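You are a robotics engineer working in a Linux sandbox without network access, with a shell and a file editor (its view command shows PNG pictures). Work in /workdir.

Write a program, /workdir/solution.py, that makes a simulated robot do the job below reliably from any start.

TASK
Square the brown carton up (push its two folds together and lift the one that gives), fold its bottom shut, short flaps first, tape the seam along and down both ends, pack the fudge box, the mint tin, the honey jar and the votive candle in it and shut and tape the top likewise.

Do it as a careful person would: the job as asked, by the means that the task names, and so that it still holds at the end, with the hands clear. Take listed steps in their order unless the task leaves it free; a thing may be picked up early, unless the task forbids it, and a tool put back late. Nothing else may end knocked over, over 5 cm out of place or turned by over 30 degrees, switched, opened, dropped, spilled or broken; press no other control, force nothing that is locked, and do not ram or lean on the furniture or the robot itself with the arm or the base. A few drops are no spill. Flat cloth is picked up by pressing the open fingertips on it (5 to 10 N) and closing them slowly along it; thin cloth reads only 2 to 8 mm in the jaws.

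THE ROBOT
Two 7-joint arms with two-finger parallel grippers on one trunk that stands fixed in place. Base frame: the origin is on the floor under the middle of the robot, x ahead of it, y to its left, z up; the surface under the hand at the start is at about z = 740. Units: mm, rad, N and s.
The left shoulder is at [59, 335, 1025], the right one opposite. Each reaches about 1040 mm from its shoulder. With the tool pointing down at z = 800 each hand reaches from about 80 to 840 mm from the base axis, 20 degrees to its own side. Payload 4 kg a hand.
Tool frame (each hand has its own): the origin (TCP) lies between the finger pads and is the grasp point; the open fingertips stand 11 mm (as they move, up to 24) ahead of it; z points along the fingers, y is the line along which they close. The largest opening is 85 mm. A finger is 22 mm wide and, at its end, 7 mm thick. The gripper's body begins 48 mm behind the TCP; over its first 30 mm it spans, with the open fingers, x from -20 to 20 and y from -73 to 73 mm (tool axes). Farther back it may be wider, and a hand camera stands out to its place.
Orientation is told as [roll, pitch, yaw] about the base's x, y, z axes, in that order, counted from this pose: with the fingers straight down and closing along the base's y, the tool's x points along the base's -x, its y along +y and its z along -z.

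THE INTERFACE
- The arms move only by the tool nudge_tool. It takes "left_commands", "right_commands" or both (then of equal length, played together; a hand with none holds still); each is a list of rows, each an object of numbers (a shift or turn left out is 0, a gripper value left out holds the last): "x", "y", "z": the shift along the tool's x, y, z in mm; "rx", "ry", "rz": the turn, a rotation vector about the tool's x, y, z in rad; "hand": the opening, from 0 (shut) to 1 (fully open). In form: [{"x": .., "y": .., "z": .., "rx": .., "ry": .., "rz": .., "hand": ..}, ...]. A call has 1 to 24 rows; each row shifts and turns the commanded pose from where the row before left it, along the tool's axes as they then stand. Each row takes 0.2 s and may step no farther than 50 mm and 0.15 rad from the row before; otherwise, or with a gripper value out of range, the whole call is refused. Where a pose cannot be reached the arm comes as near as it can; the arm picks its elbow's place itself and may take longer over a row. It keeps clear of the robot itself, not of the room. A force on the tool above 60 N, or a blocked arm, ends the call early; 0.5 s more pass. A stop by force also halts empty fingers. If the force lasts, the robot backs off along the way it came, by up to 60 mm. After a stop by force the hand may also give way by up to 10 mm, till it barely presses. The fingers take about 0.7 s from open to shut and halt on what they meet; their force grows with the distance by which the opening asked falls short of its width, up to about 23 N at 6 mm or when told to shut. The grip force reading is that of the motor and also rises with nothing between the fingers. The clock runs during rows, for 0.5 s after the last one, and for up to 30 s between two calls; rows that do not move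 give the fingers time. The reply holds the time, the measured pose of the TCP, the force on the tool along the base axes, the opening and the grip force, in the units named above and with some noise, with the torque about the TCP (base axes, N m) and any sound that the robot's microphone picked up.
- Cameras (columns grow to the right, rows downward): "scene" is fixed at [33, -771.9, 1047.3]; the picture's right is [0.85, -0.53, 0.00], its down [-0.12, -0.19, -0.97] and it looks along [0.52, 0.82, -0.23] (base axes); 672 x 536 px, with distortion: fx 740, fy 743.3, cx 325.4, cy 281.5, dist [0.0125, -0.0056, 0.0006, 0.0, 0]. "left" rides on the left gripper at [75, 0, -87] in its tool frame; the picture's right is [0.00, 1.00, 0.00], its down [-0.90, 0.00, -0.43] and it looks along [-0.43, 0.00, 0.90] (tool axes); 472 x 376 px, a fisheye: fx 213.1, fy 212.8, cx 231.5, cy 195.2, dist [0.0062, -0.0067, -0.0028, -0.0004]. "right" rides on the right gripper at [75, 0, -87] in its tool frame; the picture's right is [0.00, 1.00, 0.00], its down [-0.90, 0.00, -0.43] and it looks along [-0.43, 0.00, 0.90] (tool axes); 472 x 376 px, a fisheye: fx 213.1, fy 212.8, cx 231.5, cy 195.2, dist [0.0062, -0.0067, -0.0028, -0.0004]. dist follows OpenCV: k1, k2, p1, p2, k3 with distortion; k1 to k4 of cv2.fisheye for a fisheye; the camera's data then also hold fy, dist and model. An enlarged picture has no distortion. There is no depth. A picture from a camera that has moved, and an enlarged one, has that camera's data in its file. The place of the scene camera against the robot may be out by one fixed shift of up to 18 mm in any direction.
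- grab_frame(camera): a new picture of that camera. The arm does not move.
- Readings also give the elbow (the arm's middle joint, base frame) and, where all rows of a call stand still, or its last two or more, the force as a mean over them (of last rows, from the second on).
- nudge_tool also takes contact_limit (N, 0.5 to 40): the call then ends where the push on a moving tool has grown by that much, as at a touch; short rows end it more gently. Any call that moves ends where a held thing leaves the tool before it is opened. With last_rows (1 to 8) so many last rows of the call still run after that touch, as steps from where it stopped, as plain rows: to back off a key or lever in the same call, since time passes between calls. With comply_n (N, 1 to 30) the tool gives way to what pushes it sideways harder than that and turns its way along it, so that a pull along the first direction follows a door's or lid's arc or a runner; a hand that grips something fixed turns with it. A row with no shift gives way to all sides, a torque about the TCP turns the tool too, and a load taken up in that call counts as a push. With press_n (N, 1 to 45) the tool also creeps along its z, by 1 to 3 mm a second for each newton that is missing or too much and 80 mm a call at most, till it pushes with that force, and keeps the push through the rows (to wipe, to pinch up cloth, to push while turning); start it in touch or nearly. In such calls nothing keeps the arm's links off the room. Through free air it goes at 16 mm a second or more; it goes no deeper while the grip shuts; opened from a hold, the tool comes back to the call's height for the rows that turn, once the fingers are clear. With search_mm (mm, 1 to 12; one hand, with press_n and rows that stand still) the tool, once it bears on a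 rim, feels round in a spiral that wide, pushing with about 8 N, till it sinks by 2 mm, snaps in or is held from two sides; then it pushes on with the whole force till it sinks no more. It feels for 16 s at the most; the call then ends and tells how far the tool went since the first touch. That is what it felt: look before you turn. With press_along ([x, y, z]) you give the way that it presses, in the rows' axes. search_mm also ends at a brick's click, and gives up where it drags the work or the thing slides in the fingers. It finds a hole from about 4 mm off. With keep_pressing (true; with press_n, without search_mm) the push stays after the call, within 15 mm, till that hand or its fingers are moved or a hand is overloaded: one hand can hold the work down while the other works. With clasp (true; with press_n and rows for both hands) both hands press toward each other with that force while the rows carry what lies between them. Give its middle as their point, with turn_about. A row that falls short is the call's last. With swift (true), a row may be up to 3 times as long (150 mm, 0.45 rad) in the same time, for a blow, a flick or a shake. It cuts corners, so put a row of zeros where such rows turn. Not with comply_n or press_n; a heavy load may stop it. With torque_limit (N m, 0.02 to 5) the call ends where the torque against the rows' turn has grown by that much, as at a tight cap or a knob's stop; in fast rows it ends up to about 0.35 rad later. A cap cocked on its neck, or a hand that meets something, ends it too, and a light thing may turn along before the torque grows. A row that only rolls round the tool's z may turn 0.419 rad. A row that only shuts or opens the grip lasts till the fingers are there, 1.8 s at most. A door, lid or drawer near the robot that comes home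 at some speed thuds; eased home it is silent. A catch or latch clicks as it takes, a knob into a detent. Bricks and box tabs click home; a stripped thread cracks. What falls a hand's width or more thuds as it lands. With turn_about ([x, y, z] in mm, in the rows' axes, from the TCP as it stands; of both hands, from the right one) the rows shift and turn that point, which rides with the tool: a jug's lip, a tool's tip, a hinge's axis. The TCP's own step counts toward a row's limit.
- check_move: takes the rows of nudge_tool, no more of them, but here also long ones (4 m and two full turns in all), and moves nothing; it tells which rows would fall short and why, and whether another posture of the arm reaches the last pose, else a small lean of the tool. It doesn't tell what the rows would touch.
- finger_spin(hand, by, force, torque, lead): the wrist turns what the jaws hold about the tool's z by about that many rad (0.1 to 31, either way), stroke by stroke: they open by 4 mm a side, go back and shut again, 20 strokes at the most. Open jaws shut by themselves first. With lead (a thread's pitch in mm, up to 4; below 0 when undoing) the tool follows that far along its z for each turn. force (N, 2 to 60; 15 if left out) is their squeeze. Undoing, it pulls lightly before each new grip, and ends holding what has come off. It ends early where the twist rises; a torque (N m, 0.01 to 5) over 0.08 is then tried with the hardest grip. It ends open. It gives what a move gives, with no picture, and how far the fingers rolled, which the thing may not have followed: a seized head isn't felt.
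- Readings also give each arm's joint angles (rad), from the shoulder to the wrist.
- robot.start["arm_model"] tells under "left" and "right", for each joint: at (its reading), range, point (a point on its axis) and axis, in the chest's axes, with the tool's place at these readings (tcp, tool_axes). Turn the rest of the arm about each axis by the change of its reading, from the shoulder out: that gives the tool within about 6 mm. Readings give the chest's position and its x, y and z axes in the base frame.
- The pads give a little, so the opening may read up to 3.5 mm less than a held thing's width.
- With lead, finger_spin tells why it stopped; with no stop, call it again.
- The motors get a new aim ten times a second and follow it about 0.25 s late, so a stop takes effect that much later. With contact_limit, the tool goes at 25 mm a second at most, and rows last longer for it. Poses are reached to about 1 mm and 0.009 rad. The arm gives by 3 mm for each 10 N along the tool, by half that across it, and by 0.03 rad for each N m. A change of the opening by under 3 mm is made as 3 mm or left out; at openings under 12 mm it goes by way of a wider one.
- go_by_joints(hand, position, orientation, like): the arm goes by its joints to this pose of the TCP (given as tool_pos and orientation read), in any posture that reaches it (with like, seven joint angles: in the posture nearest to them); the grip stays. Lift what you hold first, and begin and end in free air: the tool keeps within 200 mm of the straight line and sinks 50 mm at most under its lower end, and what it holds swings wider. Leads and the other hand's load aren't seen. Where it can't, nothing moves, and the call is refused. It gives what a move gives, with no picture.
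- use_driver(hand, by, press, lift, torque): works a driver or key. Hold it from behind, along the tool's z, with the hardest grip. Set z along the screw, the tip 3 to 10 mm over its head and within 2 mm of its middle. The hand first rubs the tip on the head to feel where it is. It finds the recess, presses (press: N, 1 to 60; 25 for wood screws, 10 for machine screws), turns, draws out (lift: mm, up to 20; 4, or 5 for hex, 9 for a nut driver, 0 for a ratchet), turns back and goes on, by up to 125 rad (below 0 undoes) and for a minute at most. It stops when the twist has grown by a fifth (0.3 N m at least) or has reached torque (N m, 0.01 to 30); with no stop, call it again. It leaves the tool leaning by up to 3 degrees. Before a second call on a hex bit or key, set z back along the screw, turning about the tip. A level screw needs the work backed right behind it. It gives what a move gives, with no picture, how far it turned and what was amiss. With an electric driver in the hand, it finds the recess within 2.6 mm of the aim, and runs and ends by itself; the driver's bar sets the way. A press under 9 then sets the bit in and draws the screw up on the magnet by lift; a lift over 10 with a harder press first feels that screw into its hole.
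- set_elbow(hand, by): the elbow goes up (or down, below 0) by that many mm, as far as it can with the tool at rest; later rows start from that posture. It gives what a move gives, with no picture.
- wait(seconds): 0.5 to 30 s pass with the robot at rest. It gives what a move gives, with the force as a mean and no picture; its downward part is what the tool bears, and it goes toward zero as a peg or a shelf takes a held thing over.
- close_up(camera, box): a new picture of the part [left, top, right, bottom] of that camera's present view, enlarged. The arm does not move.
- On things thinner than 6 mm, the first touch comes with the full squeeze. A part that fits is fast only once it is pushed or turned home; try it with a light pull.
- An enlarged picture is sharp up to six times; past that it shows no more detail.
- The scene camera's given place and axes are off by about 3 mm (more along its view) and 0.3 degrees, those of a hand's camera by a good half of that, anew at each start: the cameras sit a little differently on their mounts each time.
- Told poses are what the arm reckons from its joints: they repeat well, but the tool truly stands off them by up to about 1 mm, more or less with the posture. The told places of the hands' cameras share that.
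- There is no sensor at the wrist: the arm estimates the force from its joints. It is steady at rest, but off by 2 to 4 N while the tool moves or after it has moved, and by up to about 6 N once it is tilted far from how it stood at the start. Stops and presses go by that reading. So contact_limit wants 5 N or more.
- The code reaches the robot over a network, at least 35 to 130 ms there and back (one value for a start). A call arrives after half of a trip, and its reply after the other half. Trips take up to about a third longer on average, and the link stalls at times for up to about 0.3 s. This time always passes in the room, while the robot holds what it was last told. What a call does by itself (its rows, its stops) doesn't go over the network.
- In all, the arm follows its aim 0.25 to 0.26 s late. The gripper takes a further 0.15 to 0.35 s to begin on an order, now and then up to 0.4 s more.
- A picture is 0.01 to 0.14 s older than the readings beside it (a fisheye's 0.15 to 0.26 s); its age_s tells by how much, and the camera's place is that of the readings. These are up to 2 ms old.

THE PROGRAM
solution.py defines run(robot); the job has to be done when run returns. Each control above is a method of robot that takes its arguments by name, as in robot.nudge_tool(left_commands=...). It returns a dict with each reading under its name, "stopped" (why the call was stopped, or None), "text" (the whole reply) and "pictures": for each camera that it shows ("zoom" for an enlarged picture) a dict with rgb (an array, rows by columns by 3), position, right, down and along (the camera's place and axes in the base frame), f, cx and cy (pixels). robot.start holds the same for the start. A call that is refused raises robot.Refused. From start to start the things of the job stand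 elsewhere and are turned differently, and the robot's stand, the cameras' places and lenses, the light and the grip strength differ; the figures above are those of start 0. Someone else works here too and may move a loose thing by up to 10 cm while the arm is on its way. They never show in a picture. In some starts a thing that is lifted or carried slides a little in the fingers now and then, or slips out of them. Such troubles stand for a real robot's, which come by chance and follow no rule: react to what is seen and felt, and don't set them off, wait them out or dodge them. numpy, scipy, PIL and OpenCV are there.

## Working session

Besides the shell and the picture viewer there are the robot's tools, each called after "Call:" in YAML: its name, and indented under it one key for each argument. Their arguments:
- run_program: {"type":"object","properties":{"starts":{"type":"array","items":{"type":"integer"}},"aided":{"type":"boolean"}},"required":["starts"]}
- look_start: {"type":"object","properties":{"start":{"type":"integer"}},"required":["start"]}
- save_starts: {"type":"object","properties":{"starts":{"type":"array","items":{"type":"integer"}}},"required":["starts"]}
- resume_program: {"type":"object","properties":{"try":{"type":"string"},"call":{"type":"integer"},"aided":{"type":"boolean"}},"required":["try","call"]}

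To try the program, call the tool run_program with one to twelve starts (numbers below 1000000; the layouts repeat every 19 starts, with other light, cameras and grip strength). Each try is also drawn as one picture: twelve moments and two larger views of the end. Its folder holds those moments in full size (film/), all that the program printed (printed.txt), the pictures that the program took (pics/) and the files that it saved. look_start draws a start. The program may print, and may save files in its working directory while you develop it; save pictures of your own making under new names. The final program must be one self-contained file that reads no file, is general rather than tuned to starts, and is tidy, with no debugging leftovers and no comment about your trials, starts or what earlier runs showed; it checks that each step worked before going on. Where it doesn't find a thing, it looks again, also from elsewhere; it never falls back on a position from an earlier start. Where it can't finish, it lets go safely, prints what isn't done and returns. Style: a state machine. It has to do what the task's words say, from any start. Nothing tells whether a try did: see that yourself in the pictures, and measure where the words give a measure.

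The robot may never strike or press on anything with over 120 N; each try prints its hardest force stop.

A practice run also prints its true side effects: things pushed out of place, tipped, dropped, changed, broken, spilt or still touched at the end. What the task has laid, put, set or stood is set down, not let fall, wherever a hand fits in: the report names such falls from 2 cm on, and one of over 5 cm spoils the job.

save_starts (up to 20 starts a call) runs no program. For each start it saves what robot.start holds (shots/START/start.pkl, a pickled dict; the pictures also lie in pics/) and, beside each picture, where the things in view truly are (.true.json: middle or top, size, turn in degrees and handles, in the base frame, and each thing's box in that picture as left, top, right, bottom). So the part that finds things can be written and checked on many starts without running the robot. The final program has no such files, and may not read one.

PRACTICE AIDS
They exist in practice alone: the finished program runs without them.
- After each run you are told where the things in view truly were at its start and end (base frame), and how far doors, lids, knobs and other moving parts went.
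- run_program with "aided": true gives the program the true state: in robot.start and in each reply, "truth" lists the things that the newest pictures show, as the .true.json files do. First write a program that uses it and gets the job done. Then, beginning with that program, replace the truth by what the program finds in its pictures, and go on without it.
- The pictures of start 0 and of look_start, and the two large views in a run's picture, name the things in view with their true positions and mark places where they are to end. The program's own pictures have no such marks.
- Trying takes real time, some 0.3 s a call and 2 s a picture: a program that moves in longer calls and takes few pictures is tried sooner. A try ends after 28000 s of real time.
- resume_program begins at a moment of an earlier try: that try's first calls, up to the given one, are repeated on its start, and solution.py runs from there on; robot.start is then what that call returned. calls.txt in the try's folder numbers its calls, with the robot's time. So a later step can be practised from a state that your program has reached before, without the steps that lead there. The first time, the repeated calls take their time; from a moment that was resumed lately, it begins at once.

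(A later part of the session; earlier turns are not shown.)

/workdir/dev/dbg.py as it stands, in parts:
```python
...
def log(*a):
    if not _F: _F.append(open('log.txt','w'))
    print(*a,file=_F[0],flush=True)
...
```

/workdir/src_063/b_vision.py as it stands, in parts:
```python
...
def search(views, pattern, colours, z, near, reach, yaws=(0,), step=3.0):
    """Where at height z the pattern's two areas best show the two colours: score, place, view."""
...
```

```bash
cd /workdir && cat dev/lg.py dev/dbg.py; python3 dev/lg.py 064 52 | tail -40 | cut -c1-260
```

```text
import sys,re,glob
# lg.py run start [from_call to_call] : full lines in range; otherwise brief
r,k=sys.argv[1:3]; f=glob.glob('/workdir/runs/%03d_start%s/log.txt'%(int(r),k))[0]
a,b=(int(sys.argv[3]),int(sys.argv[4])) if len(sys.argv)>4 else (None,None)
n=0
for l in open(f):
    m=re.match(r' #(\d+)',l)
    if m: n=int(m.group(1))
    l=l.rstrip()
    if a is not None:
        if a<=n<=b:
            if 'q' not in sys.argv: l=re.sub(r' [qE]\[[^\]]*\]','',l)
            print(l[:230])
    elif re.match(r'STATE|SETBACK|\s+(MOVED|HELD|LAID|taped|inside|UNTWIST)',l) or 'TXT' in l and 'heard: rip' not in l and 'heard: snap' not in l: print('#%d'%n,re.sub(r' station.*','',l)[:200])

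# ======== development harness (not part of the solution)
import pickle, base64, traceback
np.set_printoptions(precision=1, suppress=True, linewidth=200)
_F=[]
def log(*a):
    if not _F: _F.append(open('log.txt','w'))
    print(*a,file=_F[0],flush=True)
class _Spy:
    def __init__(s,r): s.r=r; s.start=r.start; s.Refused=r.Refused; s.n=CALL; s.last=r.start; s.job=None; s.P={}; s.K=set()
    def __getattr__(s,name):
        def f(**kw):
            s.n+=1; r=getattr(s.r,name)(**kw); s.last=r
            if name=='check_move': pass
            elif name!='grab_frame': s.line(name,r,kw)
            else: s.seen(r,kw['camera'])
            return r
        return f
    def things(s,r):
        t=r.get('truth') or []; t=t['things'] if isinstance(t,dict) else t
        return {x['name'].replace('brown carton ','').replace(' flap',''):x for x in t}
    def carton(s,T):
        c=T.get('brown carton')
        if not c: return ''
        out=''
        if 'left wall' in T and 'right wall' in T:
            m=(np.array(T['left wall']['centre'])+T['right wall']['centre'])/2; out='C(%.0f %.0f %.0f)'%tuple(m)
        out+=' y%d t%d '%(c['yaw']+90,c['tilt'])
        e=s.job.end[0]
        return out+' '.join('%s=%d'%(''.join(w[0] for w in n.split()),x['now']) for n,x in sorted(T.items()) if 'now' in x and (n=='right wall' or n.split()[1][0]==e and abs(x['now'])>=1))
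    def line(s,name,r,kw):
        fr=[f for f in traceback.extract_stack() if f.name in vars(Job) and f.name not in('run','step')]
        H=s.job.hands; out=''
        for n,x in s.things(r).items():
            if n in('fudge box','mint tin','honey jar','votive candle','green tape gun','leaflet'):
                c=np.array(x['centre'],float); o=s.P.get(n); held=[h for h in HANDS if H.load[h] and H.load[h] in n]
                if held:
                    p,R=np.array(r[held[0]+'_tool_pos']),Rotation.from_euler('xyz',r[held[0]+'_orientation']).as_matrix()@np.diag([-1.,1,-1]); c=R.T@(c-p); key=n+' held'; o=s.P.get(key); s.P.pop(n,None)
                    if o is None or norm(c-o)>3: log('    HELD',n,c,'tilt',x.get('tilt')); s.P[key]=c
                else:
                    s.P.pop(n+' held',None)
                    if o is None and c[2]<800 and n in s.K or o is not None and norm(c-o)>3: log('    MOVED' if o is not None else '    LAID',n,o,c,'yaw',x.get('yaw'),'tilt',x.get('tilt'))
                    if o is None or norm(c-o)>3: s.P[n]=c
                    s.K.add(n)
        for h in HANDS:
            if h+'_commands' in kw or kw.get('hand')==h:
                out+=' %s F[%.0f %.0f %.0f] e[%.0f %.0f %.0f] g%.0f q[%s] E[%.0f %.0f %.0f]'%(h[0].upper(),*(np.array(r[h+'_ft_force'])-H.zero[h]),*(np.array(r[h+'_tool_pos'])-H.aim[h][0]),r[h+'_width'],' '.join('%.1f'%v for v in r[h+'_joint angles']),*r[h+'_elbow'])
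        txt=[l for l in r['text'].split('\n') if not l.startswith(('time_s','left_','right_','chest','left joints','right joints','stops so far'))]
        if out or txt: log(' #%d t%.0f %s:%d'%(s.n,r['time_s'],fr[-1].name if fr else '',fr[-1].lineno if fr else 0),out,s.carton(s.things(r)) if TRUTH else '',*['\n    TXT '+t[:300] for t in txt])
    def seen(s,r,cam): s.T=s.things(r); log(' #%d pic %s'%(s.n,cam),s.carton(s.T))
_fit=fit
def fit(views,shape,values,*a,**k):
    r=_fit(views,shape,values,*a,**k); nm=shape.__qualname__.split('.')[0]
    log('   fit',nm,r.values,'s%.2f'%r.support,'d',r.doubt)
    if DRAW:
        for v in views:
            im=(v.picture['rgb']*(0.6+0.4*v.layers['seen'][...,None])).astype(np.uint8); im=cv2.resize(im,None,fx=1.5,fy=1.5); ps=shape(*r.values)
            for (pts,_),(i,j,sh,n) in zip(ps,silhouette(v,ps)):
                for u,w in v.project(pts[i]*(1-sh)+pts[j]*sh): cv2.circle(im,(int((u+.5)*1.5),int((w+.5)*1.5)),0,(255,0,255),1)
            _N[0]+=1; cv2.imwrite('fit_%03d_%s.jpg'%(_N[0],nm),im[...,::-1])
    return r
_N=[0]
_look=Hands.look
def _lk(self,*hs):
    V=_look(self,*hs)
    for h,v in zip(hs,V): pickle.dump((dict(v.picture),self.table[h],*self.pose(h),self.opening(h),{x:self.pose(x) for x in HANDS},getattr(self.robot,'T',None)),open('v_%03d_%s.pkl'%(self.robot.n,h),'wb'))
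    return V
Hands.look=_lk
def run(robot):
    spy=_Spy(robot); job=spy.job=Job(spy)
    first=[None]
    if BLOB:
        d=pickle.loads(base64.b64decode(BLOB)); first[0]=d.pop('_state'); h=d.pop('_hands')
        dec=lambda v:Place(*v[1]) if isinstance(v,tuple) and v and isinstance(v[0],str) and v[0]=='P' else {k:dec(x) for k,x in v.items()} if isinstance(v,dict) else v
        job.__dict__.update(dec(d)); job.gun_hold=Hold(*job.gun_hold); first[0]='spot_gun' if first[0]=='tape' else first[0]; job.hands.table=h['table']; job.hands.load=h['load']
    def wrap_state(state):
        step=getattr(job,state)
        def st():
            if first[0]:
                nxt,first[0]=first[0],None; return nxt
            enc=lambda v:('P',v.values) if isinstance(v,Place) else tuple(v) if isinstance(v,Hold) else {k:enc(x) for k,x in v.items()} if isinstance(v,dict) else v
            d=enc({k:v for k,v in job.__dict__.items() if k not in('robot','hands') and not callable(v)}); d['_state']=state; d['_hands']=dict(table=job.hands.table,load=job.hands.load)
            pickle.dump(d,open('ck_%03d_%s.pkl'%(spy.n,state),'wb'))
            log('STATE',state,job.end,'call',spy.n,'carton',np.array(job.carton.values),'station',job.station and np.array(job.station.values))
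            if STOP==state+':'+job.end: return None
            try: return step()
            except Exception as e: log('SETBACK',repr(e)); raise
        setattr(job,state,st)
    for name in 'survey reassess square_up stand_up fold_short fold_long tape seek_gun spot_gun topple_gun flip_gun stand_back check_tape turn_over check_open pack seek_good finish'.split(): wrap_state(name)
    job.run()

_ts=taped_share
def taped_share(*a):
    r=_ts(*a); log('   taped %.2f'%r); return r

_ci=colour_inside
def colour_inside(*a):
    r=_ci(*a); log('   inside %.2f'%r); return r
_legs=Hands.legs
def _lg(self,hand,way):
    L=_legs(self,hand,way)
    for l in L:
        if abs(l.twist)>181: log('   LONG',hand,'%.0f'%l.twist)
    return L
Hands.legs=_lg
_ut=Hands.go_by_joints
def _u(self,hand,*a): log('   UNTWIST',hand,self.reading[hand+'_joint angles']); _ut(self,hand,*a)
Hands.go_by_joints=_u
#0 STATE survey bottom call 0 carton [ 450. -150.    0.]
#4 STATE square_up bottom call 4 carton [ 347.1 -164.2   17.6]
#19 STATE stand_up bottom call 19 carton [ 341.8 -157.    18.9]
#41 STATE fold_short bottom call 41 carton [ 390. -220.    0.]
#52 STATE fold_long bottom call 52 carton [ 390.8 -218.3   -0.6]
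#66 STATE spot_gun bottom call 66 carton [ 391.8 -214.6    2.8]
#70 STATE tape bottom call 70 carton [ 391.8 -214.6    2.8]
#104     TXT right hand out of reach, approached as far as the arm can: row 1
#106     TXT right hand out of reach, approached as far as the arm can: row 1
#120 STATE check_tape bottom call 120 carton [ 390.4 -214.8    2.8]
#129    taped 1.00
#129    taped 1.00
#129    taped 1.00
#129 STATE turn_over bottom call 129 carton [ 392.3 -215.8    3.1]
#143 STATE check_open top call 143 carton [ 390. -220.    0.]
#145    UNTWIST left [-1.464, 0.984, -2.142, 1.553, -2.229, -2.047, 2.712]
#147    UNTWIST left [-1.173, 0.984, -1.742, 1.717, -1.262, -1.094, 1.97]
#151 STATE pack top call 151 carton [ 391.9 -219.9   -0.1]
#176    inside 0.99
#176 STATE pack top call 176 carton [ 384.8 -219.1    1. ]
#201    inside 0.76
#201 STATE pack top call 201 carton [ 384.9 -219.3    0.9]
#226    inside 1.00
#226 STATE pack top call 226 carton [ 384.9 -219.3    1. ]
#251    inside 0.94
#251 STATE pack top call 251 carton [ 385.  -219.5    1. ]
#251 STATE fold_short top call 251 carton [ 385.  -219.5    1. ]
#262 STATE fold_long top call 262 carton [ 386.1 -218.8    0.8]
#276 STATE spot_gun top call 276 carton [ 385.8 -218.2    1.6]
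#280 STATE tape top call 280 carton [ 385.8 -218.2    1.6]
#313     TXT right hand out of reach, approached as far as the arm can: row 1
#315     TXT right hand out of reach, approached as far as the arm can: row 1
#316     TXT right hand out of reach, approached as far as the arm can: row 9 (row 9: the arm would meet the other arm; short by 4.0 mm and 0.017 rad)
#319     TXT right hand out of reach, approached as far as the arm can: row 1 (row 1: the arm would meet the other arm; short by 5.0 mm and 0.017 rad)
#321     TXT right hand out of reach, approached as far as the arm can: row 1 (row 1: the arm would meet the other arm; short by 11.0 mm and 0.035 rad)
#321 SETBACK OutOfReach('right hand out of reach, approached as far as the arm can: row 1 (row 1: the arm would meet the other arm; short by 11.0 mm and 0.035 rad)')
#323     TXT right hand out of reach, approached as far as the arm can: row 4 (row 4: the arm would meet the other arm; short by 12.0 mm and 0.0 rad)
#324     TXT right hand out of reach, approached as far as the arm can: row 1 (row 1: the arm would meet the other arm; short by 13.0 mm and 0.017 rad)
```

View /workdir/runs/064_start52/film.png

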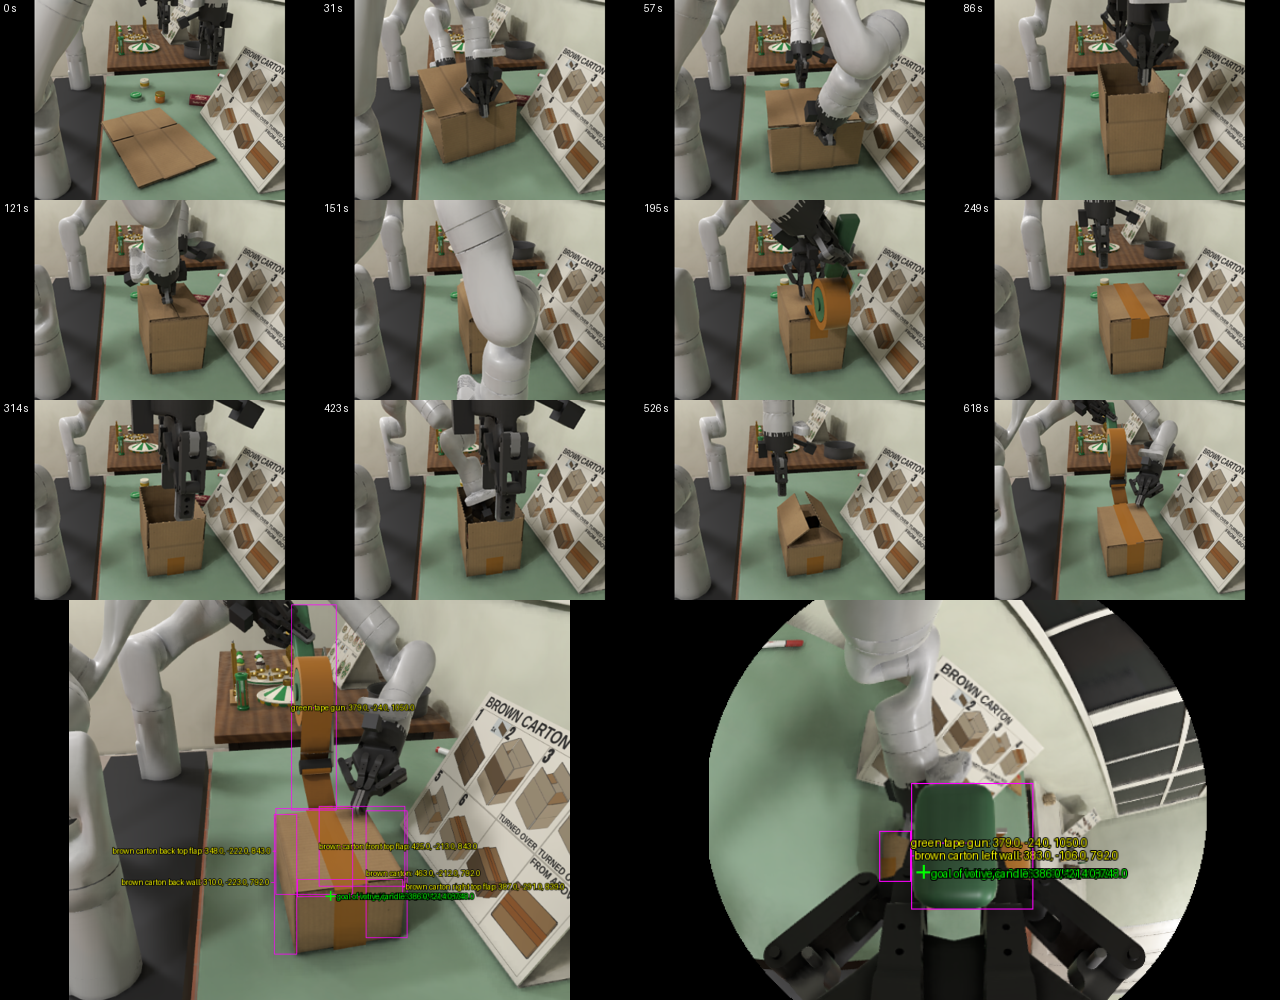

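```bash
cd /workdir && python3 dev/lg.py 064 52 305 324 q | cut -c1-200; echo; python3 dev/lg.py 064 52 96 112 q | cut -c1-200; grep -n "def lay_tape" solution.py
```

```text
 #305 t586 lay_tape:1502  R F[0 -0 -1] e[-0 -1 0] g22 q[-1.5 0.9 -0.4 1.9 -0.8 1.2 1.4] E[74 -647 1301]
 #306 t587 lay_tape:1503  R F[-0 -6 -0] e[-1 -5 0] g22 q[-1.5 0.8 -0.4 1.9 -0.8 1.1 1.5] E[72 -641 1308]
    TXT heard: rip
 #307 t589 lay_tape:1505  R F[-1 -5 -1] e[-1 -4 0] g22 q[-1.5 0.7 -0.4 1.9 -0.8 1.2 1.4] E[69 -613 1336]
    TXT heard: rip
 #308 t593 lay_tape:1509  R F[-1 -1 9] e[-1 -1 3] g22 q[-1.5 0.0 -0.5 2.2 -1.0 1.1 1.5] E[54 -335 1446]
    TXT heard: rip, rip
 #309 t594 lay_tape:1512  R F[-1 -1 10] e[-1 -0 4] g22 q[-1.5 -0.2 -0.5 2.3 -1.0 1.1 1.4] E[51 -247 1437]
    TXT heard: rip
 #310 t598 lay_tape:1513  L F[2 -0 1] e[0 0 0] g0 q[0.3 1.0 -0.2 1.3 -0.9 1.2 2.2] E[395 217 1253]
 #311 t599 lay_tape:1514  L F[1 4 16] e[0 0 11] g0 q[0.3 1.0 -0.2 1.3 -0.9 1.2 2.2] E[401 218 1244]
 #312 t602 lay_tape:1516  R F[-2 -1 12] e[-0 -1 6] g22 q[-1.4 -1.0 -0.6 2.3 -1.2 1.4 0.9] E[-11 24 1240]
    TXT heard: rip, rip, rip
 #313 t603 lay_tape:1517  R F[-2 -1 12] e[-0 -1 6] g22 q[-1.4 -1.0 -0.6 2.3 -1.2 1.4 0.9] E[-11 24 1240]
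    TXT right hand out of reach, approached as far as the arm can: row 1
 #314 t606 lay_tape:1516  R F[0 1 10] e[-1 -0 5] g22 q[-1.3 -1.5 -0.7 1.8 -1.0 1.6 0.4] E[-48 76 1051]
    TXT heard: rip
 #315 t608 lay_tape:1517  R F[0 1 8] e[-1 -0 5] g22 q[-1.3 -1.4 -0.8 1.8 -1.0 1.5 0.4] E[-69 68 1072]
    TXT right hand out of reach, approached as far as the arm can: row 1
 #316 t610 lay_tape:1518  R F[0 1 -2] e[0 -2 3] g22 q[-1.3 -1.6 -0.9 1.4 -0.9 1.6 0.2] E[-51 75 992]
    TXT right hand out of reach, approached as far as the arm can: row 9 (row 9: the arm would meet the other arm; short by 4.0 mm and 0.017 rad)
 #318 t612 lay_tape:1518  L F[1 4 16] e[1 0 11] g0 q[0.3 1.0 -0.2 1.3 -0.9 1.2 2.2] E[401 218 1244]
 #319 t613 lay_tape:1521  R F[1 3 -2] e[0 8 36] g22 q[-1.3 -1.6 -0.9 1.4 -0.9 1.6 0.2] E[-50 75 994]
    TXT right hand out of reach, approached as far as the arm can: row 1 (row 1: the arm would meet the other arm; short by 5.0 mm and 0.017 rad)
 #321 t615 lay_tape:1521  L F[1 4 17] e[1 0 11] g0 q[0.3 1.0 -0.2 1.3 -0.9 1.2 2.2] E[401 218 1245] R F[1 3 -3] e[-1 8 36] g22 q[-1.3 -1.6 -0.9 1.4 -0.9 1.6 0.2] E[-51 75 993]
    TXT right hand out of reach, approached as far as the arm can: row 1 (row 1: the arm would meet the other arm; short by 11.0 mm and 0.035 rad)
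SETBACK OutOfReach('right hand out of reach, approached as far as the arm can: row 1 (row 1: the arm would meet the other arm; short by 11.0 mm and 0.035 rad)')
 #323 t617 rise:938  R F[1 1 -4] e[0 1 -13] g22 q[-1.4 -1.5 -0.8 1.2 -0.8 1.7 0.2] E[-34 80 1047]
    TXT right hand out of reach, approached as far as the arm can: row 4 (row 4: the arm would meet the other arm; short by 12.0 mm and 0.0 rad)
 #324 t618 rise:940  R F[1 0 -3] e[0 1 -13] g22 q[-1.4 -1.5 -0.8 1.2 -0.8 1.7 0.2] E[-34 80 1047]
    TXT right hand out of reach, approached as far as the arm can: row 1 (row 1: the arm would meet the other arm; short by 13.0 mm and 0.017 rad)

 #96 t189 lay_tape:1503  R F[-1 -8 0] e[-1 -5 0] g22 q[-1.7 0.7 -0.6 1.9 -0.8 1.1 1.2] E[26 -609 1338]
    TXT heard: rip
 #97 t191 lay_tape:1505  R F[0 -7 -1] e[-1 -5 0] g22 q[-1.7 0.7 -0.7 1.9 -0.8 1.2 1.2] E[25 -580 1361]
    TXT heard: rip
 #98 t195 lay_tape:1509  R F[-0 -1 3] e[-1 1 1] g22 q[-1.9 -0.1 -0.8 2.1 -1.0 1.4 1.3] E[72 -272 1442]
    TXT heard: rip, rip
 #99 t196 lay_tape:1511  R F[0 -2 6] e[-1 -1 2] g22 q[-1.9 -0.1 -0.8 2.1 -1.0 1.4 1.3] E[70 -278 1442]
 #100 t197 lay_tape:1512  R F[-0 0 8] e[-2 -0 3] g22 q[-1.9 -0.4 -0.7 2.1 -1.1 1.5 1.3] E[96 -185 1418]
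    TXT heard: rip
 #101 t200 lay_tape:1513  L F[1 1 1] e[1 -0 1] g0 q[-0.1 1.3 -1.5 1.3 0.4 1.1 1.2] E[466 383 1124]
 #102 t202 lay_tape:1514  L F[0 3 16] e[0 0 11] g0 q[-0.1 1.4 -1.5 1.3 0.4 1.1 1.3] E[468 385 1115]
 #103 t205 lay_tape:1516  R F[-1 -1 10] e[-1 -0 3] g22 q[-1.6 -1.0 -0.4 2.1 -1.2 1.7 0.9] E[50 35 1235]
    TXT heard: rip, rip, rip
 #104 t206 lay_tape:1517  R F[-1 -1 10] e[-1 -0 3] g22 q[-1.5 -1.0 -0.5 2.1 -1.1 1.6 0.9] E[16 23 1249]
    TXT right hand out of reach, approached as far as the arm can: row 1
 #105 t209 lay_tape:1516  R F[1 2 -1] e[-1 1 -1] g22 q[-1.4 -1.4 -0.5 1.6 -1.1 1.7 0.5] E[-14 79 1089]
    TXT heard: rip
 #106 t211 lay_tape:1517  R F[2 1 -1] e[-0 1 -0] g22 q[-1.3 -1.3 -0.7 1.6 -1.0 1.6 0.4] E[-49 67 1115]
    TXT right hand out of reach, approached as far as the arm can: row 1
 #107 t213 lay_tape:1518  R F[2 -0 -2] e[0 -1 -1] g22 q[-1.4 -1.6 -0.8 1.3 -0.9 1.7 0.3] E[-34 80 1027]
 #108 t215 lay_tape:1521  R F[2 5 -0] e[-1 3 0] g22 q[-1.3 -1.6 -0.8 1.4 -0.9 1.7 0.3] E[-43 77 997]
    TXT heard: rip
 #109 t217 lay_tape:1524  R F[1 6 -1] e[-1 3 0] g22 q[-1.3 -1.7 -0.8 1.4 -0.9 1.6 0.2] E[-47 75 980]
    TXT heard: rip
 #110 t220 lay_tape:1525  R F[0 2 -2] e[-0 0 0] g22 q[-1.3 -1.5 -0.7 1.7 -1.0 1.5 0.3] E[-62 71 1061]
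 #111 t221 lay_tape:1526  R F[1 -0 -2] e[-0 -1 0] g22 q[-1.3 -1.4 -0.7 1.5 -1.0 1.6 0.3] E[-52 73 1073]
 #112 t224 lay_tape:1527  R F[-1 2 -1] e[-1 -1 -0] g22 q[-1.5 -0.4 -0.4 1.7 -0.9 1.5 1.0] E[37 -163 1410]
    TXT heard: snap
1479:    def lay_tape(self):
```

```bash
cd /workdir && cat > dev/el.py <<'E'
import sys,re,glob
for r in sys.argv[1:]:
  for f in sorted(glob.glob('/workdir/runs/%03d_start*/log.txt'%int(r))):
    L=open(f).read().split('\n'); car=''; seg=[]
    def flush():
        if not seg: return
        left=[l for l in seg if ' L F' in l and 'lay_tape' in l]; 
        br=[l for l in left if re.search(r'L F\[\S+ \S+ (\d+)\]',l) and ' g0 ' in l and int(re.search(r'L F\[\S+ \S+ (-?\d+)\]',l)[1])>8]
        R=[l for l in seg if ' R F' in l]
        low=min(R,key=lambda l:-int(re.findall(r'E\[(\S+) (\S+) (\S+)\]',l)[-1][1]))
        g=lambda l:re.findall(r'q\[[^\]]*\] E\[[^\]]*\]',l)
        first=g(left[0])[0]
        print(f.split('/')[3],car,'L0',first.split(' E')[1],'L',g(br[0])[0] if br else None,'R',g(low)[-1],'meet' if any('meet' in l for l in seg) else '', 'short' if any('short by' in l for l in seg) else '')
    for l in L:
        if l.startswith('STATE'):
            flush(); seg=[]; m=re.match(r'STATE \S+ (\S+) call \d+ carton \[(.*?)\]',l); car=m[1][0]+' '+' '.join('%d'%float(v) for v in m[2].split()[:2])
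        elif 'lay_tape' in l or seg and 'TXT' in l: seg.append(l)
    flush()
E
python3 dev/el.py 59 64
```

```text
059_start38 b 442 -196 L0 [351 217 1307] L q[-0.1 1.4 -1.5 1.1 0.5 1.2 1.3] E[472 390 1087] R q[-1.6 -0.8 -2.6 1.3 0.7 1.4 -0.9] E[39 -29 1319]  
059_start38 t 447 -195 L0 [360 212 1296] L q[-0.1 1.5 -1.5 1.1 0.5 1.2 1.4] E[478 373 1051] R q[-1.6 -0.9 -2.6 1.2 0.6 1.4 -1.0] E[60 12 1270]  
059_start39 b 439 -197 L0 [367 221 1291] L q[-0.1 1.5 -1.7 1.1 0.6 1.2 1.2] E[476 385 1064] R q[-1.6 -0.8 -2.6 1.3 0.7 1.4 -0.9] E[42 -22 1311]  
059_start39 t 449 -195 L0 [376 217 1279] L q[-0.0 1.6 -1.5 1.0 0.5 1.3 1.4] E[480 361 1039] R q[-1.4 -1.6 -1.0 1.2 -0.9 1.6 0.0] E[1 87 1018]  
059_start40 b 425 -274 L0 [285 123 1313] L None R q[-2.1 0.7 -1.7 1.9 -0.0 0.8 0.4] E[-78 -554 1354]  
059_start40 b 425 -274 L0 [281 118 1314] L q[0.1 1.2 -1.0 1.0 -0.1 1.1 1.6] E[449 293 1182] R q[-1.5 -0.7 -2.6 1.6 0.8 1.3 -1.1] E[31 -74 1358]  
059_start41 b 444 -202 L0 [366 214 1290] L q[-0.1 1.5 -1.6 1.2 0.6 1.2 1.2] E[474 397 1066] R q[-1.6 -0.7 -2.6 1.4 0.7 1.3 -1.0] E[37 -41 1331]  
059_start41 t 452 -198 L0 [369 211 1285] L q[-0.0 1.5 -1.5 1.0 0.5 1.3 1.5] E[480 353 1045] R q[-1.6 -0.9 -2.6 1.3 0.6 1.3 -1.0] E[61 12 1270]  
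059_start42 b 392 -161 L0 [287 245 1369] L q[-0.3 1.3 -1.4 1.4 0.3 1.0 1.4] E[447 443 1147] R q[-1.6 -0.8 -2.8 1.2 0.8 1.6 -1.0] E[42 -28 1318]  
059_start42 t 396 -157 L0 [264 206 1372] L q[-0.1 1.3 -1.0 1.3 -0.1 1.0 1.8] E[455 391 1158] R q[1.8 1.6 2.3 1.1 -0.9 1.8 0.0] E[-10 84 998]  
059_start43 b 444 -244 L0 [302 148 1317] L q[0.1 1.3 -1.1 1.0 0.0 1.2 1.6] E[458 316 1161] R q[-1.4 -1.5 -0.8 1.4 -0.9 1.5 0.3] E[-13 84 1035]  
059_start44 b 443 -194 L0 [347 216 1311] L q[-0.1 1.4 -1.5 1.1 0.5 1.2 1.3] E[471 388 1095] R q[-1.6 -0.8 -2.5 1.2 0.6 1.5 -0.8] E[41 -23 1313]  
059_start44 b 428 -209 L0 [361 205 1291] L q[0.0 1.5 -1.6 0.9 0.5 1.4 1.4] E[478 334 1077] R q[-1.6 -0.9 -2.6 1.2 0.6 1.5 -0.9] E[63 -7 1295]  
059_start44 t 454 -195 L0 [367 214 1288] L q[-0.1 1.5 -1.4 1.0 0.5 1.2 1.5] E[479 363 1050] R q[-1.6 -1.0 -2.6 1.2 0.6 1.3 -1.0] E[67 17 1264]  
059_start45 b 439 -196 L0 [296 195 1346] L q[-0.1 1.2 -1.1 1.1 0.0 1.1 1.6] E[452 368 1173] R q[-1.6 -0.8 -2.6 1.3 0.7 1.4 -1.0] E[42 -29 1318]  
059_start45 t 446 -196 L0 [334 198 1316] L q[-0.0 1.4 -1.2 1.0 0.2 1.2 1.6] E[476 348 1090] R q[-1.6 -1.0 -2.6 1.3 0.6 1.3 -1.0] E[59 15 1267]  
059_start46 b 441 -198 L0 [373 220 1285] L None R q[-0.8 0.6 0.5 1.9 -1.2 1.7 1.4] E[229 -499 1371]  
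059_start46 b 441 -198 L0 [370 220 1288] L None R q[-0.7 0.6 0.6 1.9 -1.2 1.7 1.5] E[247 -489 1367]  
059_start46 b 441 -198 L0 [362 219 1296] L None R q[-0.7 0.6 0.6 1.9 -1.2 1.7 1.5] E[244 -490 1367]  
059_start46 b 441 -198 L0 [359 219 1300] L None R q[-0.6 0.6 0.6 1.9 -1.3 1.7 1.5] E[254 -484 1365]  
059_start47 b 434 -166 L0 [279 216 1366] L q[-0.1 1.2 -1.1 1.2 -0.0 1.1 1.6] E[442 393 1189] R q[-1.6 -0.8 -2.6 1.2 0.7 1.5 -0.9] E[42 -19 1308]  
059_start47 b 434 -166 L0 [303 230 1353] L q[-0.2 1.3 -1.3 1.2 0.2 1.1 1.5] E[454 409 1149] R q[-1.6 -0.8 -2.6 1.2 0.7 1.4 -0.9] E[45 -16 1305]  
059_start47 t 438 -166 L0 [378 249 1289] L q[-0.1 1.6 -1.5 1.1 0.6 1.3 1.4] E[477 391 1033] R q[-1.5 -1.6 -1.0 1.0 -0.9 1.7 -0.0] E[11 88 1020]  
059_start48 b 441 -187 L0 [282 196 1356] L q[-0.1 1.2 -1.1 1.2 -0.1 1.1 1.6] E[443 378 1192] R q[-1.6 -0.8 -2.6 1.3 0.7 1.4 -1.0] E[40 -32 1322]  
059_start48 t 443 -185 L0 [331 208 1323] L q[-0.1 1.4 -1.2 1.1 0.2 1.2 1.6] E[474 371 1092] R q[-1.6 -1.0 -2.5 1.3 0.6 1.3 -1.0] E[50 18 1261]  
059_start49 b 427 -234 L0 [296 163 1330] L q[0.0 1.3 -1.2 1.1 0.1 1.1 1.5] E[458 339 1161] R q[1.1 0.7 -0.4 1.5 1.2 1.8 -1.3] E[195 -89 1342]  
059_start49 t 439 -236 L0 [300 143 1316] L q[0.1 1.3 -0.9 0.9 -0.1 1.2 1.7] E[467 287 1124] R q[-1.6 -0.9 -2.5 1.4 0.6 1.2 -1.0] E[44 5 1279]  
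064_start50 b 435 -262 L0 [328 147 1293] L q[0.0 1.4 -1.4 1.0 0.4 1.1 1.3] E[472 328 1109] R q[-1.5 -0.7 -2.5 1.5 0.7 1.3 -1.0] E[28 -63 1349]  
064_start50 t 442 -259 L0 [324 137 1289] L q[0.1 1.4 -1.1 0.8 0.1 1.2 1.6] E[473 280 1092] R q[1.0 0.8 -0.5 1.5 1.2 1.7 -1.5] E[241 -76 1308]  
064_start51 b 406 -265 L0 [227 105 1339] L None R q[-1.8 1.3 -1.4 1.5 0.1 1.1 0.4] E[-54 -721 1132]  
064_start51 b 407 -266 L0 [227 113 1344] L q[0.2 1.0 -0.6 1.2 -0.6 1.1 1.9] E[411 266 1248] R q[-1.5 -0.7 -2.6 1.5 0.7 1.4 -1.0] E[23 -69 1353]  
064_start51 t 409 -265 L0 [305 135 1306] L q[0.1 1.4 -1.1 1.1 0.1 1.0 1.6] E[472 308 1108] R q[-1.4 -1.6 -0.7 1.8 -1.2 1.6 0.4] E[-19 82 990]  
064_start52 b 391 -214 L0 [318 202 1332] L q[-0.1 1.4 -1.5 1.3 0.4 1.1 1.3] E[468 385 1115] R q[-1.4 -1.6 -0.8 1.3 -0.9 1.7 0.3] E[-34 80 1027]  
064_start52 t 385 -218 L0 [167 90 1354] L q[0.3 1.0 -0.2 1.3 -0.9 1.2 2.2] E[401 218 1244] R q[-1.3 -1.5 -0.7 1.8 -1.0 1.6 0.4] E[-48 76 1051] meet short
064_start53 b 447 -192 L0 [344 218 1314] L q[-0.1 1.4 -1.5 1.2 0.5 1.2 1.3] E[470 395 1097] R q[-1.6 -0.8 -2.6 1.3 0.7 1.4 -0.9] E[44 -31 1321]  
064_start53 t 446 -193 L0 [372 217 1283] L q[-0.1 1.6 -1.5 1.1 0.6 1.2 1.4] E[478 374 1038] R q[-1.6 -0.9 -2.6 1.3 0.6 1.3 -1.0] E[48 9 1275]  
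064_start54 b 417 -226 L0 [313 182 1327] L q[-0.1 1.3 -1.3 1.2 0.3 1.1 1.4] E[465 365 1135] R q[-1.4 -1.5 -0.8 1.3 -0.9 1.6 0.3] E[-35 80 1033]  
064_start55 b 439 -207 L0 [349 208 1305] L None R q[-0.8 0.8 0.6 1.7 -1.2 1.8 1.5] E[265 -545 1323]  
064_start56 b 433 -217 L0 [316 186 1326] L q[-0.1 1.3 -1.3 1.1 0.2 1.1 1.4] E[463 364 1140] R q[-1.4 -1.5 -0.8 1.3 -0.9 1.6 0.3] E[-25 82 1037]  
064_start58 b 439 -198 L0 [356 217 1301] L q[-0.1 1.5 -1.6 1.1 0.6 1.2 1.2] E[473 389 1079] R q[1.1 0.8 -0.4 1.3 1.2 1.8 -1.3] E[193 -76 1333]  
064_start58 t 446 -196 L0 [374 216 1281] L q[-0.1 1.6 -1.5 1.1 0.6 1.2 1.4] E[478 377 1032] R q[1.1 0.9 -0.5 1.3 1.2 1.7 -1.4] E[223 -44 1287]  
064_start59 b 423 -283 L0 [298 122 1303] L q[0.1 1.3 -1.2 1.1 0.2 1.0 1.4] E[462 312 1147] R q[-1.5 -0.6 -2.6 1.7 0.8 1.3 -1.1] E[25 -87 1367]  
064_start62 b 457 -247 L0 [297 137 1315] L q[0.1 1.2 -1.0 1.0 -0.1 1.1 1.6] E[455 310 1169] R q[-1.4 -1.5 -0.8 1.4 -0.9 1.5 0.4] E[-22 82 1043]  
064_start62 t 467 -247 L0 [330 141 1286] L q[0.1 1.4 -1.1 0.8 0.1 1.3 1.6] E[472 279 1093] R q[-1.7 -0.9 -2.6 1.4 0.7 1.2 -1.0] E[79 -8 1296]  
064_start65 b 438 -202 L0 [374 215 1280] L q[-0.1 1.5 -1.7 1.2 0.7 1.2 1.1] E[477 385 1047] R q[-1.6 -0.7 -2.7 1.4 0.8 1.4 -1.0] E[43 -41 1331]  
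064_start66 b 445 -172 L0 [296 218 1355] L q[-0.1 1.2 -1.2 1.2 0.1 1.1 1.6] E[451 396 1165] R q[-1.4 -1.5 -0.9 1.1 -0.9 1.6 0.1] E[-16 84 1040]  
064_start66 t 448 -169 L0 [374 244 1292] L q[-0.1 1.6 -1.5 1.1 0.6 1.2 1.4] E[475 397 1037] R q[1.2 0.9 -0.2 1.2 1.1 1.7 -1.2] E[180 -12 1273]  
```

```bash
cd /workdir && python3 dev/lg.py 064 52 129 152 q | grep -v "fit\|pic" | cut -c1-220; python3 dev/lg.py 064 54 | tail -32 | cut -c1-200
```

```text
   taped 1.00
   taped 1.00
   taped 1.00
STATE turn_over bottom call 129 carton [ 392.3 -215.8    3.1] station [ 390. -220.    0.]
 #130 t256 look_down:979  L F[-1 1 -1] e[-0 0 -0] g85 q[-0.1 0.2 -0.8 1.6 0.2 1.4 -0.7] E[150 351 1435] R F[-0 -1 -1] e[-0 0 0] g85 q[-0.1 -0.0 -0.5 1.9 -0.0 1.3 -0.4] E[41 -334 1445]
 #133 t261 turn_over:1232  L F[2 0 1] e[-0 1 -1] g0 q[-0.5 1.6 -1.3 2.2 -0.6 -0.3 0.7] E[420 547 1003] R F[3 1 3] e[-1 0 0] g0 q[-0.8 1.0 -0.1 1.7 -0.6 1.5 1.2] E[298 -601 1242]
 #137 t264 squeeze:1172  L F[-1 8 1] e[1 3 1] g0 q[-0.4 1.7 -1.3 2.2 -0.6 -0.4 0.7] E[439 511 996] R F[-0 -10 1] e[2 -5 -1] g0 q[-0.8 1.0 -0.1 1.8 -0.7 1.4 1.2] E[303 -591 1249]
 #138 t266 turn_over:1235  L F[-1 13 -1] e[0 4 1] g0 q[-0.5 1.9 -1.5 2.2 -0.4 -0.2 0.8] E[396 539 881] R F[-0 -13 -1] e[2 -7 -1] g0 q[-0.9 1.1 -0.2 1.7 -0.7 1.7 1.2] E[291 -627 1213]
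 #139 t272 turn_over:1236  L F[1 14 -0] e[3 4 0] g0 q[-0.5 2.0 -1.6 2.1 -1.1 -0.2 -1.6] E[387 531 852] R F[-3 -14 0] e[0 -6 -1] g0 q[-0.8 1.1 0.1 1.7 -0.8 1.8 -1.8] E[325 -589 1223]
 #140 t274 turn_over:1237  L F[2 9 -1] e[1 2 -0] g0 q[-0.4 1.9 -1.6 2.1 -1.1 -0.6 -1.8] E[422 510 908] R F[-2 -10 -0] e[1 -5 -1] g0 q[-0.7 1.0 0.2 1.8 -0.8 1.5 -1.7] E[333 -549 1259]
 #141 t275 turn_over:1238  L F[1 9 0] e[2 2 0] g0 q[-0.4 1.9 -1.6 2.1 -1.1 -0.5 -1.8] E[418 511 898] R F[-3 -9 4] e[1 -5 1] g0 q[-0.7 1.0 0.2 1.8 -0.8 1.5 -1.7] E[338 -553 1249]
 #142 t277 turn_over:1240  L F[0 -0 1] e[0 -0 0] g0 q[-0.6 1.8 -1.5 2.2 -1.2 -0.5 -1.7] E[402 553 921] R F[-2 -1 0] e[-0 -1 -1] g0 q[-0.7 1.0 0.2 1.7 -0.8 1.6 -1.7] E[329 -567 1246]
 #143 t279 turn_over:1241  L F[0 2 0] e[1 -1 -0] g0 q[-0.6 1.5 -1.9 2.2 -1.8 -0.6 -1.6] E[397 581 1056] R F[-1 -1 0] e[-0 -1 -0] g0 q[-0.7 0.7 0.2 1.6 -0.7 1.9 -2.0] E[264 -522 1339]
STATE check_open top call 143 carton [ 390. -220.    0.] station [ 390. -220.    0.]
 #144 t285 look_down:979  L F[-0 -1 -1] e[0 -0 1] g85 q[-0.3 0.9 -1.9 1.6 -2.3 -1.8 1.6] E[365 442 1292] R F[-2 0 -2] e[1 -1 -0] g85 q[-0.2 -0.0 -0.5 1.9 -0.0 1.3 -0.4] E[36 -332 1445]
 #145 t288 untwist:966  L F[-1 -1 -1] e[2 -1 1] g85 q[-1.5 1.0 -2.1 1.6 -2.2 -2.0 2.7] E[82 677 1262]
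   UNTWIST left [-1.464, 0.984, -2.142, 1.553, -2.229, -2.047, 2.712]
 #147 t291 untwist:971  L F[-2 -0 -1] e[1 -1 2] g85 q[-1.2 1.0 -1.7 1.7 -1.3 -1.1 2.0] E[183 655 1263]
   UNTWIST left [-1.173, 0.984, -1.742, 1.717, -1.262, -1.094, 1.97]
 #148 t297 untwist:973  L F[-3 -0 1] e[-0 2 -0] g85 q[-0.1 0.3 0.4 1.8 -1.1 0.2 1.1] E[186 346 1426]
 #149 t301 look_down:982  L F[3 -1 -1] e[0 -1 0] g85 q[1.6 0.3 1.4 1.6 -0.3 1.4 -0.2] E[73 195 1423] R F[-3 2 -1] e[1 -0 -0] g85 q[-0.2 -0.0 -0.5 1.9 -0.0 1.3 -0.4] E[35 -332 1445]
STATE pack top call 151 carton [ 391.9 -219.9   -0.1] station [ 390. -220.    0.]
 #152 t303 approach:1610  L F[-0 0 -0] e[0 0 0] g85 q[1.5 0.3 1.4 1.6 -0.3 1.4 -0.2] E[73 195 1423] R F[-0 0 0] e[0 0 0] g85 q[-0.2 -0.0 -0.5 1.9 -0.0 1.3 -0.4] E[36 -332 1445]
#200 STATE pack top call 200 carton [ 415.3 -230.3    0.8]
#225    inside 1.00
#225 STATE pack top call 225 carton [ 415.2 -230.2    0.8]
#250    inside 0.83
#250 STATE pack top call 250 carton [ 415.6 -227.7    0.5]
#250 STATE fold_short top call 250 carton [ 415.6 -227.7    0.5]
#254     TXT left hand out of reach, approached as far as the arm can: row 6 (row 6: joint 1 at its end (1 is at the shoulder); short by 5.0 mm and 0.017 rad)
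#256     TXT left hand out of reach, approached as far as the arm can: row 1 (row 1: joint 1 at its end (1 is at the shoulder); short by 11.0 mm and 0.07 rad)
#256 SETBACK OutOfReach('left hand out of reach, approached as far as the arm can: row 1 (row 1: joint 1 at its end (1 is at the shoulder); short by 11.0 mm and 0.07 rad)')
#259 STATE fold_short top call 259 carton [ 415.5 -227.7    0.5]
#263     TXT left hand out of reach, approached as far as the arm can: row 6 (row 6: joint 1 at its end (1 is at the shoulder); short by 5.0 mm and 0.035 rad)
#265     TXT left hand out of reach, approached as far as the arm can: row 1 (row 1: joint 1 at its end (1 is at the shoulder); short by 11.0 mm and 0.07 rad)
#265 SETBACK OutOfReach('left hand out of reach, approached as far as the arm can: row 1 (row 1: joint 1 at its end (1 is at the shoulder); short by 11.0 mm and 0.07 rad)')
#268 STATE fold_short top call 268 carton [ 415.4 -227.6    0.5]
#272     TXT left hand out of reach, approached as far as the arm can: row 6 (row 6: joint 1 at its end (1 is at the shoulder); short by 6.0 mm and 0.035 rad)
#274     TXT left hand out of reach, approached as far as the arm can: row 1 (row 1: joint 1 at its end (1 is at the shoulder); short by 12.0 mm and 0.07 rad)
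#274 SETBACK OutOfReach('left hand out of reach, approached as far as the arm can: row 1 (row 1: joint 1 at its end (1 is at the shoulder); short by 12.0 mm and 0.07 rad)')
#277 STATE fold_short top call 277 carton [ 415.6 -227.8    0.5]
#281     TXT left hand out of reach, approached as far as the arm can: row 6 (row 6: joint 1 at its end (1 is at the shoulder); short by 4.0 mm and 0.017 rad)
#283     TXT left hand out of reach, approached as far as the arm can: row 1 (row 1: joint 1 at its end (1 is at the shoulder); short by 11.0 mm and 0.07 rad)
#283 SETBACK OutOfReach('left hand out of reach, approached as far as the arm can: row 1 (row 1: joint 1 at its end (1 is at the shoulder); short by 11.0 mm and 0.07 rad)')
#286 STATE fold_short top call 286 carton [ 415.4 -227.8    0.5]
#290     TXT left hand out of reach, approached as far as the arm can: row 6 (row 6: joint 1 at its end (1 is at the shoulder); short by 5.0 mm and 0.035 rad)
#292     TXT left hand out of reach, approached as far as the arm can: row 1 (row 1: joint 1 at its end (1 is at the shoulder); short by 11.0 mm and 0.07 rad)
#292 SETBACK OutOfReach('left hand out of reach, approached as far as the arm can: row 1 (row 1: joint 1 at its end (1 is at the shoulder); short by 11.0 mm and 0.07 rad)')
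#295 STATE fold_short top call 295 carton [ 415.5 -227.8    0.5]
#299     TXT left hand out of reach, approached as far as the arm can: row 6 (row 6: joint 1 at its end (1 is at the shoulder); short by 6.0 mm and 0.035 rad)
#301     TXT left hand out of reach, approached as far as the arm can: row 1 (row 1: joint 1 at its end (1 is at the shoulder); short by 12.0 mm and 0.07 rad)
#301 SETBACK OutOfReach('left hand out of reach, approached as far as the arm can: row 1 (row 1: joint 1 at its end (1 is at the shoulder); short by 12.0 mm and 0.07 rad)')
#304 STATE fold_short top call 304 carton [ 415.7 -227.8    0.5]
#308     TXT left hand out of reach, approached as far as the arm can: row 7 (row 7: joint 1 at its end (1 is at the shoulder); short by 22.0 mm and 0.14 rad)
#308 SETBACK OutOfReach('left hand out of reach, approached as far as the arm can: row 7 (row 7: joint 1 at its end (1 is at the shoulder); short by 22.0 mm and 0.14 rad)')
```

```bash
cd /workdir && python3 dev/lg.py 064 54 125 258 q | grep " L F\|STATE\|UNTW" | sed 's/ F\[[^]]*\] e\[[^]]*\]//g; s/ R g.*//' | awk '{k=$3; if (k!=p || /STATE/) print; p=k}' | cut -c1-160
```

```text
 #125 t249 check_tape:1558  L g85 q[0.3 0.3 -0.7 1.7 0.2 1.2 -1.1] E[186 303 1426]
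STATE turn_over bottom call 128 carton [ 418.5 -226.6    4. ] station [ 420. -230.    0.]
 #129 t253 look_down:979  L g85 q[-0.0 0.2 -0.7 1.6 0.1 1.4 -0.7] E[146 337 1437]
 #132 t258 turn_over:1232  L g0 q[-0.5 1.6 -1.3 2.2 -0.6 -0.3 0.7] E[427 535 1011]
 #136 t261 squeeze:1172  L g0 q[-0.4 1.6 -1.3 2.1 -0.6 -0.3 0.7] E[444 502 1003]
 #137 t263 turn_over:1235  L g0 q[-0.5 1.9 -1.5 2.1 -0.4 -0.2 0.8] E[402 531 884]
 #138 t269 turn_over:1236  L g0 q[-0.5 2.0 -1.6 2.0 -1.5 -0.3 -1.2] E[390 518 842]
 #139 t271 turn_over:1237  L g0 q[-0.4 1.9 -1.6 2.0 -1.3 -0.5 -1.6] E[427 501 911]
 #140 t272 turn_over:1238  L g0 q[-0.4 1.9 -1.6 2.0 -1.3 -0.5 -1.6] E[424 502 903]
 #141 t273 turn_over:1240  L g0 q[-0.5 1.8 -1.6 2.1 -1.4 -0.5 -1.5] E[408 541 916]
 #142 t275 turn_over:1241  L g0 q[-0.6 1.6 -1.9 2.1 -1.8 -0.7 -1.5] E[408 566 1037]
STATE check_open top call 142 carton [ 420. -230.    0.] station [ 420. -230.    0.]
 #143 t280 look_down:979  L g85 q[-0.3 0.9 -1.9 1.6 -2.3 -1.8 1.6] E[368 431 1294]
 #144 t284 untwist:966  L g85 q[-1.5 1.0 -2.1 1.6 -2.2 -2.0 2.7] E[73 671 1271]
   UNTWIST left [-1.491, 0.96, -2.108, 1.555, -2.248, -2.009, 2.749]
 #146 t287 untwist:971  L g85 q[-1.2 0.9 -1.7 1.7 -1.3 -1.0 1.9] E[175 646 1279]
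   UNTWIST left [-1.185, 0.937, -1.686, 1.719, -1.292, -1.025, 1.95]
 #147 t293 untwist:973  L g85 q[-0.1 0.3 0.4 1.8 -1.1 0.1 1.1] E[186 345 1426]
 #148 t297 look_down:982  L g85 q[1.5 0.3 1.4 1.6 -0.3 1.4 -0.2] E[74 187 1420]
STATE pack top call 150 carton [ 418.8 -228.5   -0.5] station [ 420. -230.    0.]
 #151 t299 approach:1610  L g85 q[1.5 0.3 1.4 1.6 -0.3 1.4 -0.2] E[74 187 1420]
 #153 t304 approach:1612  L g85 q[1.2 0.9 1.1 1.6 -0.8 1.1 -0.4] E[182 17 1278]
 #156 t309 feel_down:1389  L g72 q[1.2 1.0 1.1 1.6 -0.9 1.0 -0.4] E[192 3 1255]
 #162 t316 pick:1632  L g50 q[1.2 1.0 1.0 1.6 -0.9 0.9 -0.3] E[205 -7 1231]
 #164 t319 pick:1637  L g50 q[1.3 0.8 1.2 1.4 -0.7 1.3 -0.5] E[163 44 1316]
 #165 t321 see_carton:1010  L g50 q[1.5 0.8 1.1 1.0 -0.7 1.7 -0.7] E[83 25 1314]
 #168 t325 pack:1676  L g50 q[1.2 0.8 0.7 1.0 -0.7 1.4 0.9] E[175 38 1305]
 #169 t333 pack:1678  L g50 q[1.1 1.1 0.5 1.0 -0.9 1.3 1.1] E[244 -1 1209]
 #170 t335 pack:1682  L g58 q[1.1 1.1 0.5 1.0 -0.9 1.3 1.1] E[244 -0 1209]
 #172 t338 pack:1683  L g58 q[1.2 0.8 0.7 1.0 -0.7 1.4 0.9] E[173 38 1306]
 #173 t341 see_carton:1010  L g58 q[1.5 0.8 1.1 1.0 -0.7 1.7 -0.7] E[79 26 1316]
STATE pack top call 175 carton [ 415.2 -229.9    0.8] station [ 420. -230.    0.]
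 #176 t344 approach:1610  L g58 q[1.5 0.8 1.1 1.0 -0.7 1.7 -0.7] E[80 26 1315]
 #178 t347 approach:1612  L g85 q[1.1 0.8 0.8 1.6 -0.4 1.2 0.6] E[209 79 1328]
 #181 t351 feel_down:1389  L g74 q[1.0 0.8 0.7 1.7 -0.5 1.1 0.7] E[229 64 1304]
 #187 t358 pick:1632  L g52 q[1.0 0.9 0.7 1.7 -0.5 1.0 0.7] E[245 51 1279]
 #189 t361 pick:1637  L g52 q[1.1 0.6 0.9 1.5 -0.3 1.5 0.6] E[181 112 1364]
 #190 t364 see_carton:1010  L g52 q[1.5 0.8 1.0 1.0 -0.6 1.7 -0.7] E[85 32 1321]
 #193 t368 pack:1676  L g52 q[1.3 1.0 1.1 0.7 -1.1 1.5 -2.3] E[175 -19 1230]
 #194 t376 pack:1678  L g52 q[1.2 1.3 0.9 0.8 -1.2 1.4 -2.1] E[197 -49 1145]
 #195 t378 pack:1682  L g61 q[1.2 1.3 0.9 0.8 -1.2 1.3 -2.1] E[197 -50 1144]
 #197 t381 pack:1683  L g61 q[1.3 1.1 1.1 0.7 -1.1 1.6 -2.3] E[174 -20 1228]
 #198 t384 see_carton:1010  L g61 q[1.5 0.8 1.0 1.0 -0.7 1.7 -0.7] E[83 32 1321]
STATE pack top call 200 carton [ 415.3 -230.3    0.8] station [ 420. -230.    0.]
 #201 t386 approach:1610  L g61 q[1.5 0.8 1.0 1.0 -0.7 1.7 -0.7] E[84 31 1320]
 #203 t390 approach:1612  L g85 q[0.7 0.6 0.9 1.9 -0.7 0.9 1.0] E[238 177 1374]
 #206 t393 feel_down:1389  L g66 q[0.7 0.7 0.8 1.9 -0.8 0.7 1.1] E[270 170 1353]
 #212 t400 pick:1632  L g44 q[0.6 0.7 0.7 2.0 -0.9 0.6 1.2] E[299 172 1333]
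 #214 t403 pick:1637  L g44 q[0.9 0.4 1.0 1.7 -0.5 1.1 0.8] E[187 196 1403]
 #215 t406 see_carton:1010  L g44 q[1.5 0.8 1.0 1.0 -0.7 1.7 -0.7] E[85 30 1319]
 #218 t410 pack:1676  L g44 q[1.2 0.8 0.7 0.9 -0.6 1.4 0.9] E[175 40 1307]
 #219 t418 pack:1678  L g44 q[1.4 1.0 0.7 1.4 -0.6 0.7 0.9] E[119 -24 1245]
 #220 t419 pack:1682  L g52 q[1.4 1.0 0.7 1.4 -0.6 0.7 0.9] E[119 -24 1245]
 #222 t422 pack:1683  L g52 q[1.2 0.8 0.7 0.9 -0.6 1.5 0.9] E[173 34 1302]
 #223 t425 see_carton:1010  L g52 q[1.5 0.8 1.1 1.0 -0.7 1.7 -0.7] E[81 29 1318]
STATE pack top call 225 carton [ 415.2 -230.2    0.8] station [ 420. -230.    0.]
 #226 t427 approach:1610  L g52 q[1.5 0.8 1.1 1.0 -0.7 1.7 -0.7] E[81 29 1318]
 #227 t432 approach:1611  L g85 q[1.5 -0.8 1.1 1.6 0.8 1.9 -0.2] E[41 637 1312]
STATE pack top call 250 carton [ 415.6 -227.7    0.5] station [ 420. -230.    0.]
STATE fold_short top call 250 carton [ 415.6 -227.7    0.5] station [ 420. -230.    0.]
 #251 t475 look_down:979  L g85 q[2.6 -0.4 1.7 1.6 0.4 1.5 -1.0] E[217 402 1409]
 #254 t479 fold_short:1268  L g0 q[3.1 -0.8 1.6 1.5 0.8 1.6 -2.2] E[350 342 1330]
 #258 t483 rise:938  L g0 q[3.1 -0.8 1.6 1.5 0.8 1.6 -2.2] E[349 341 1330]
```

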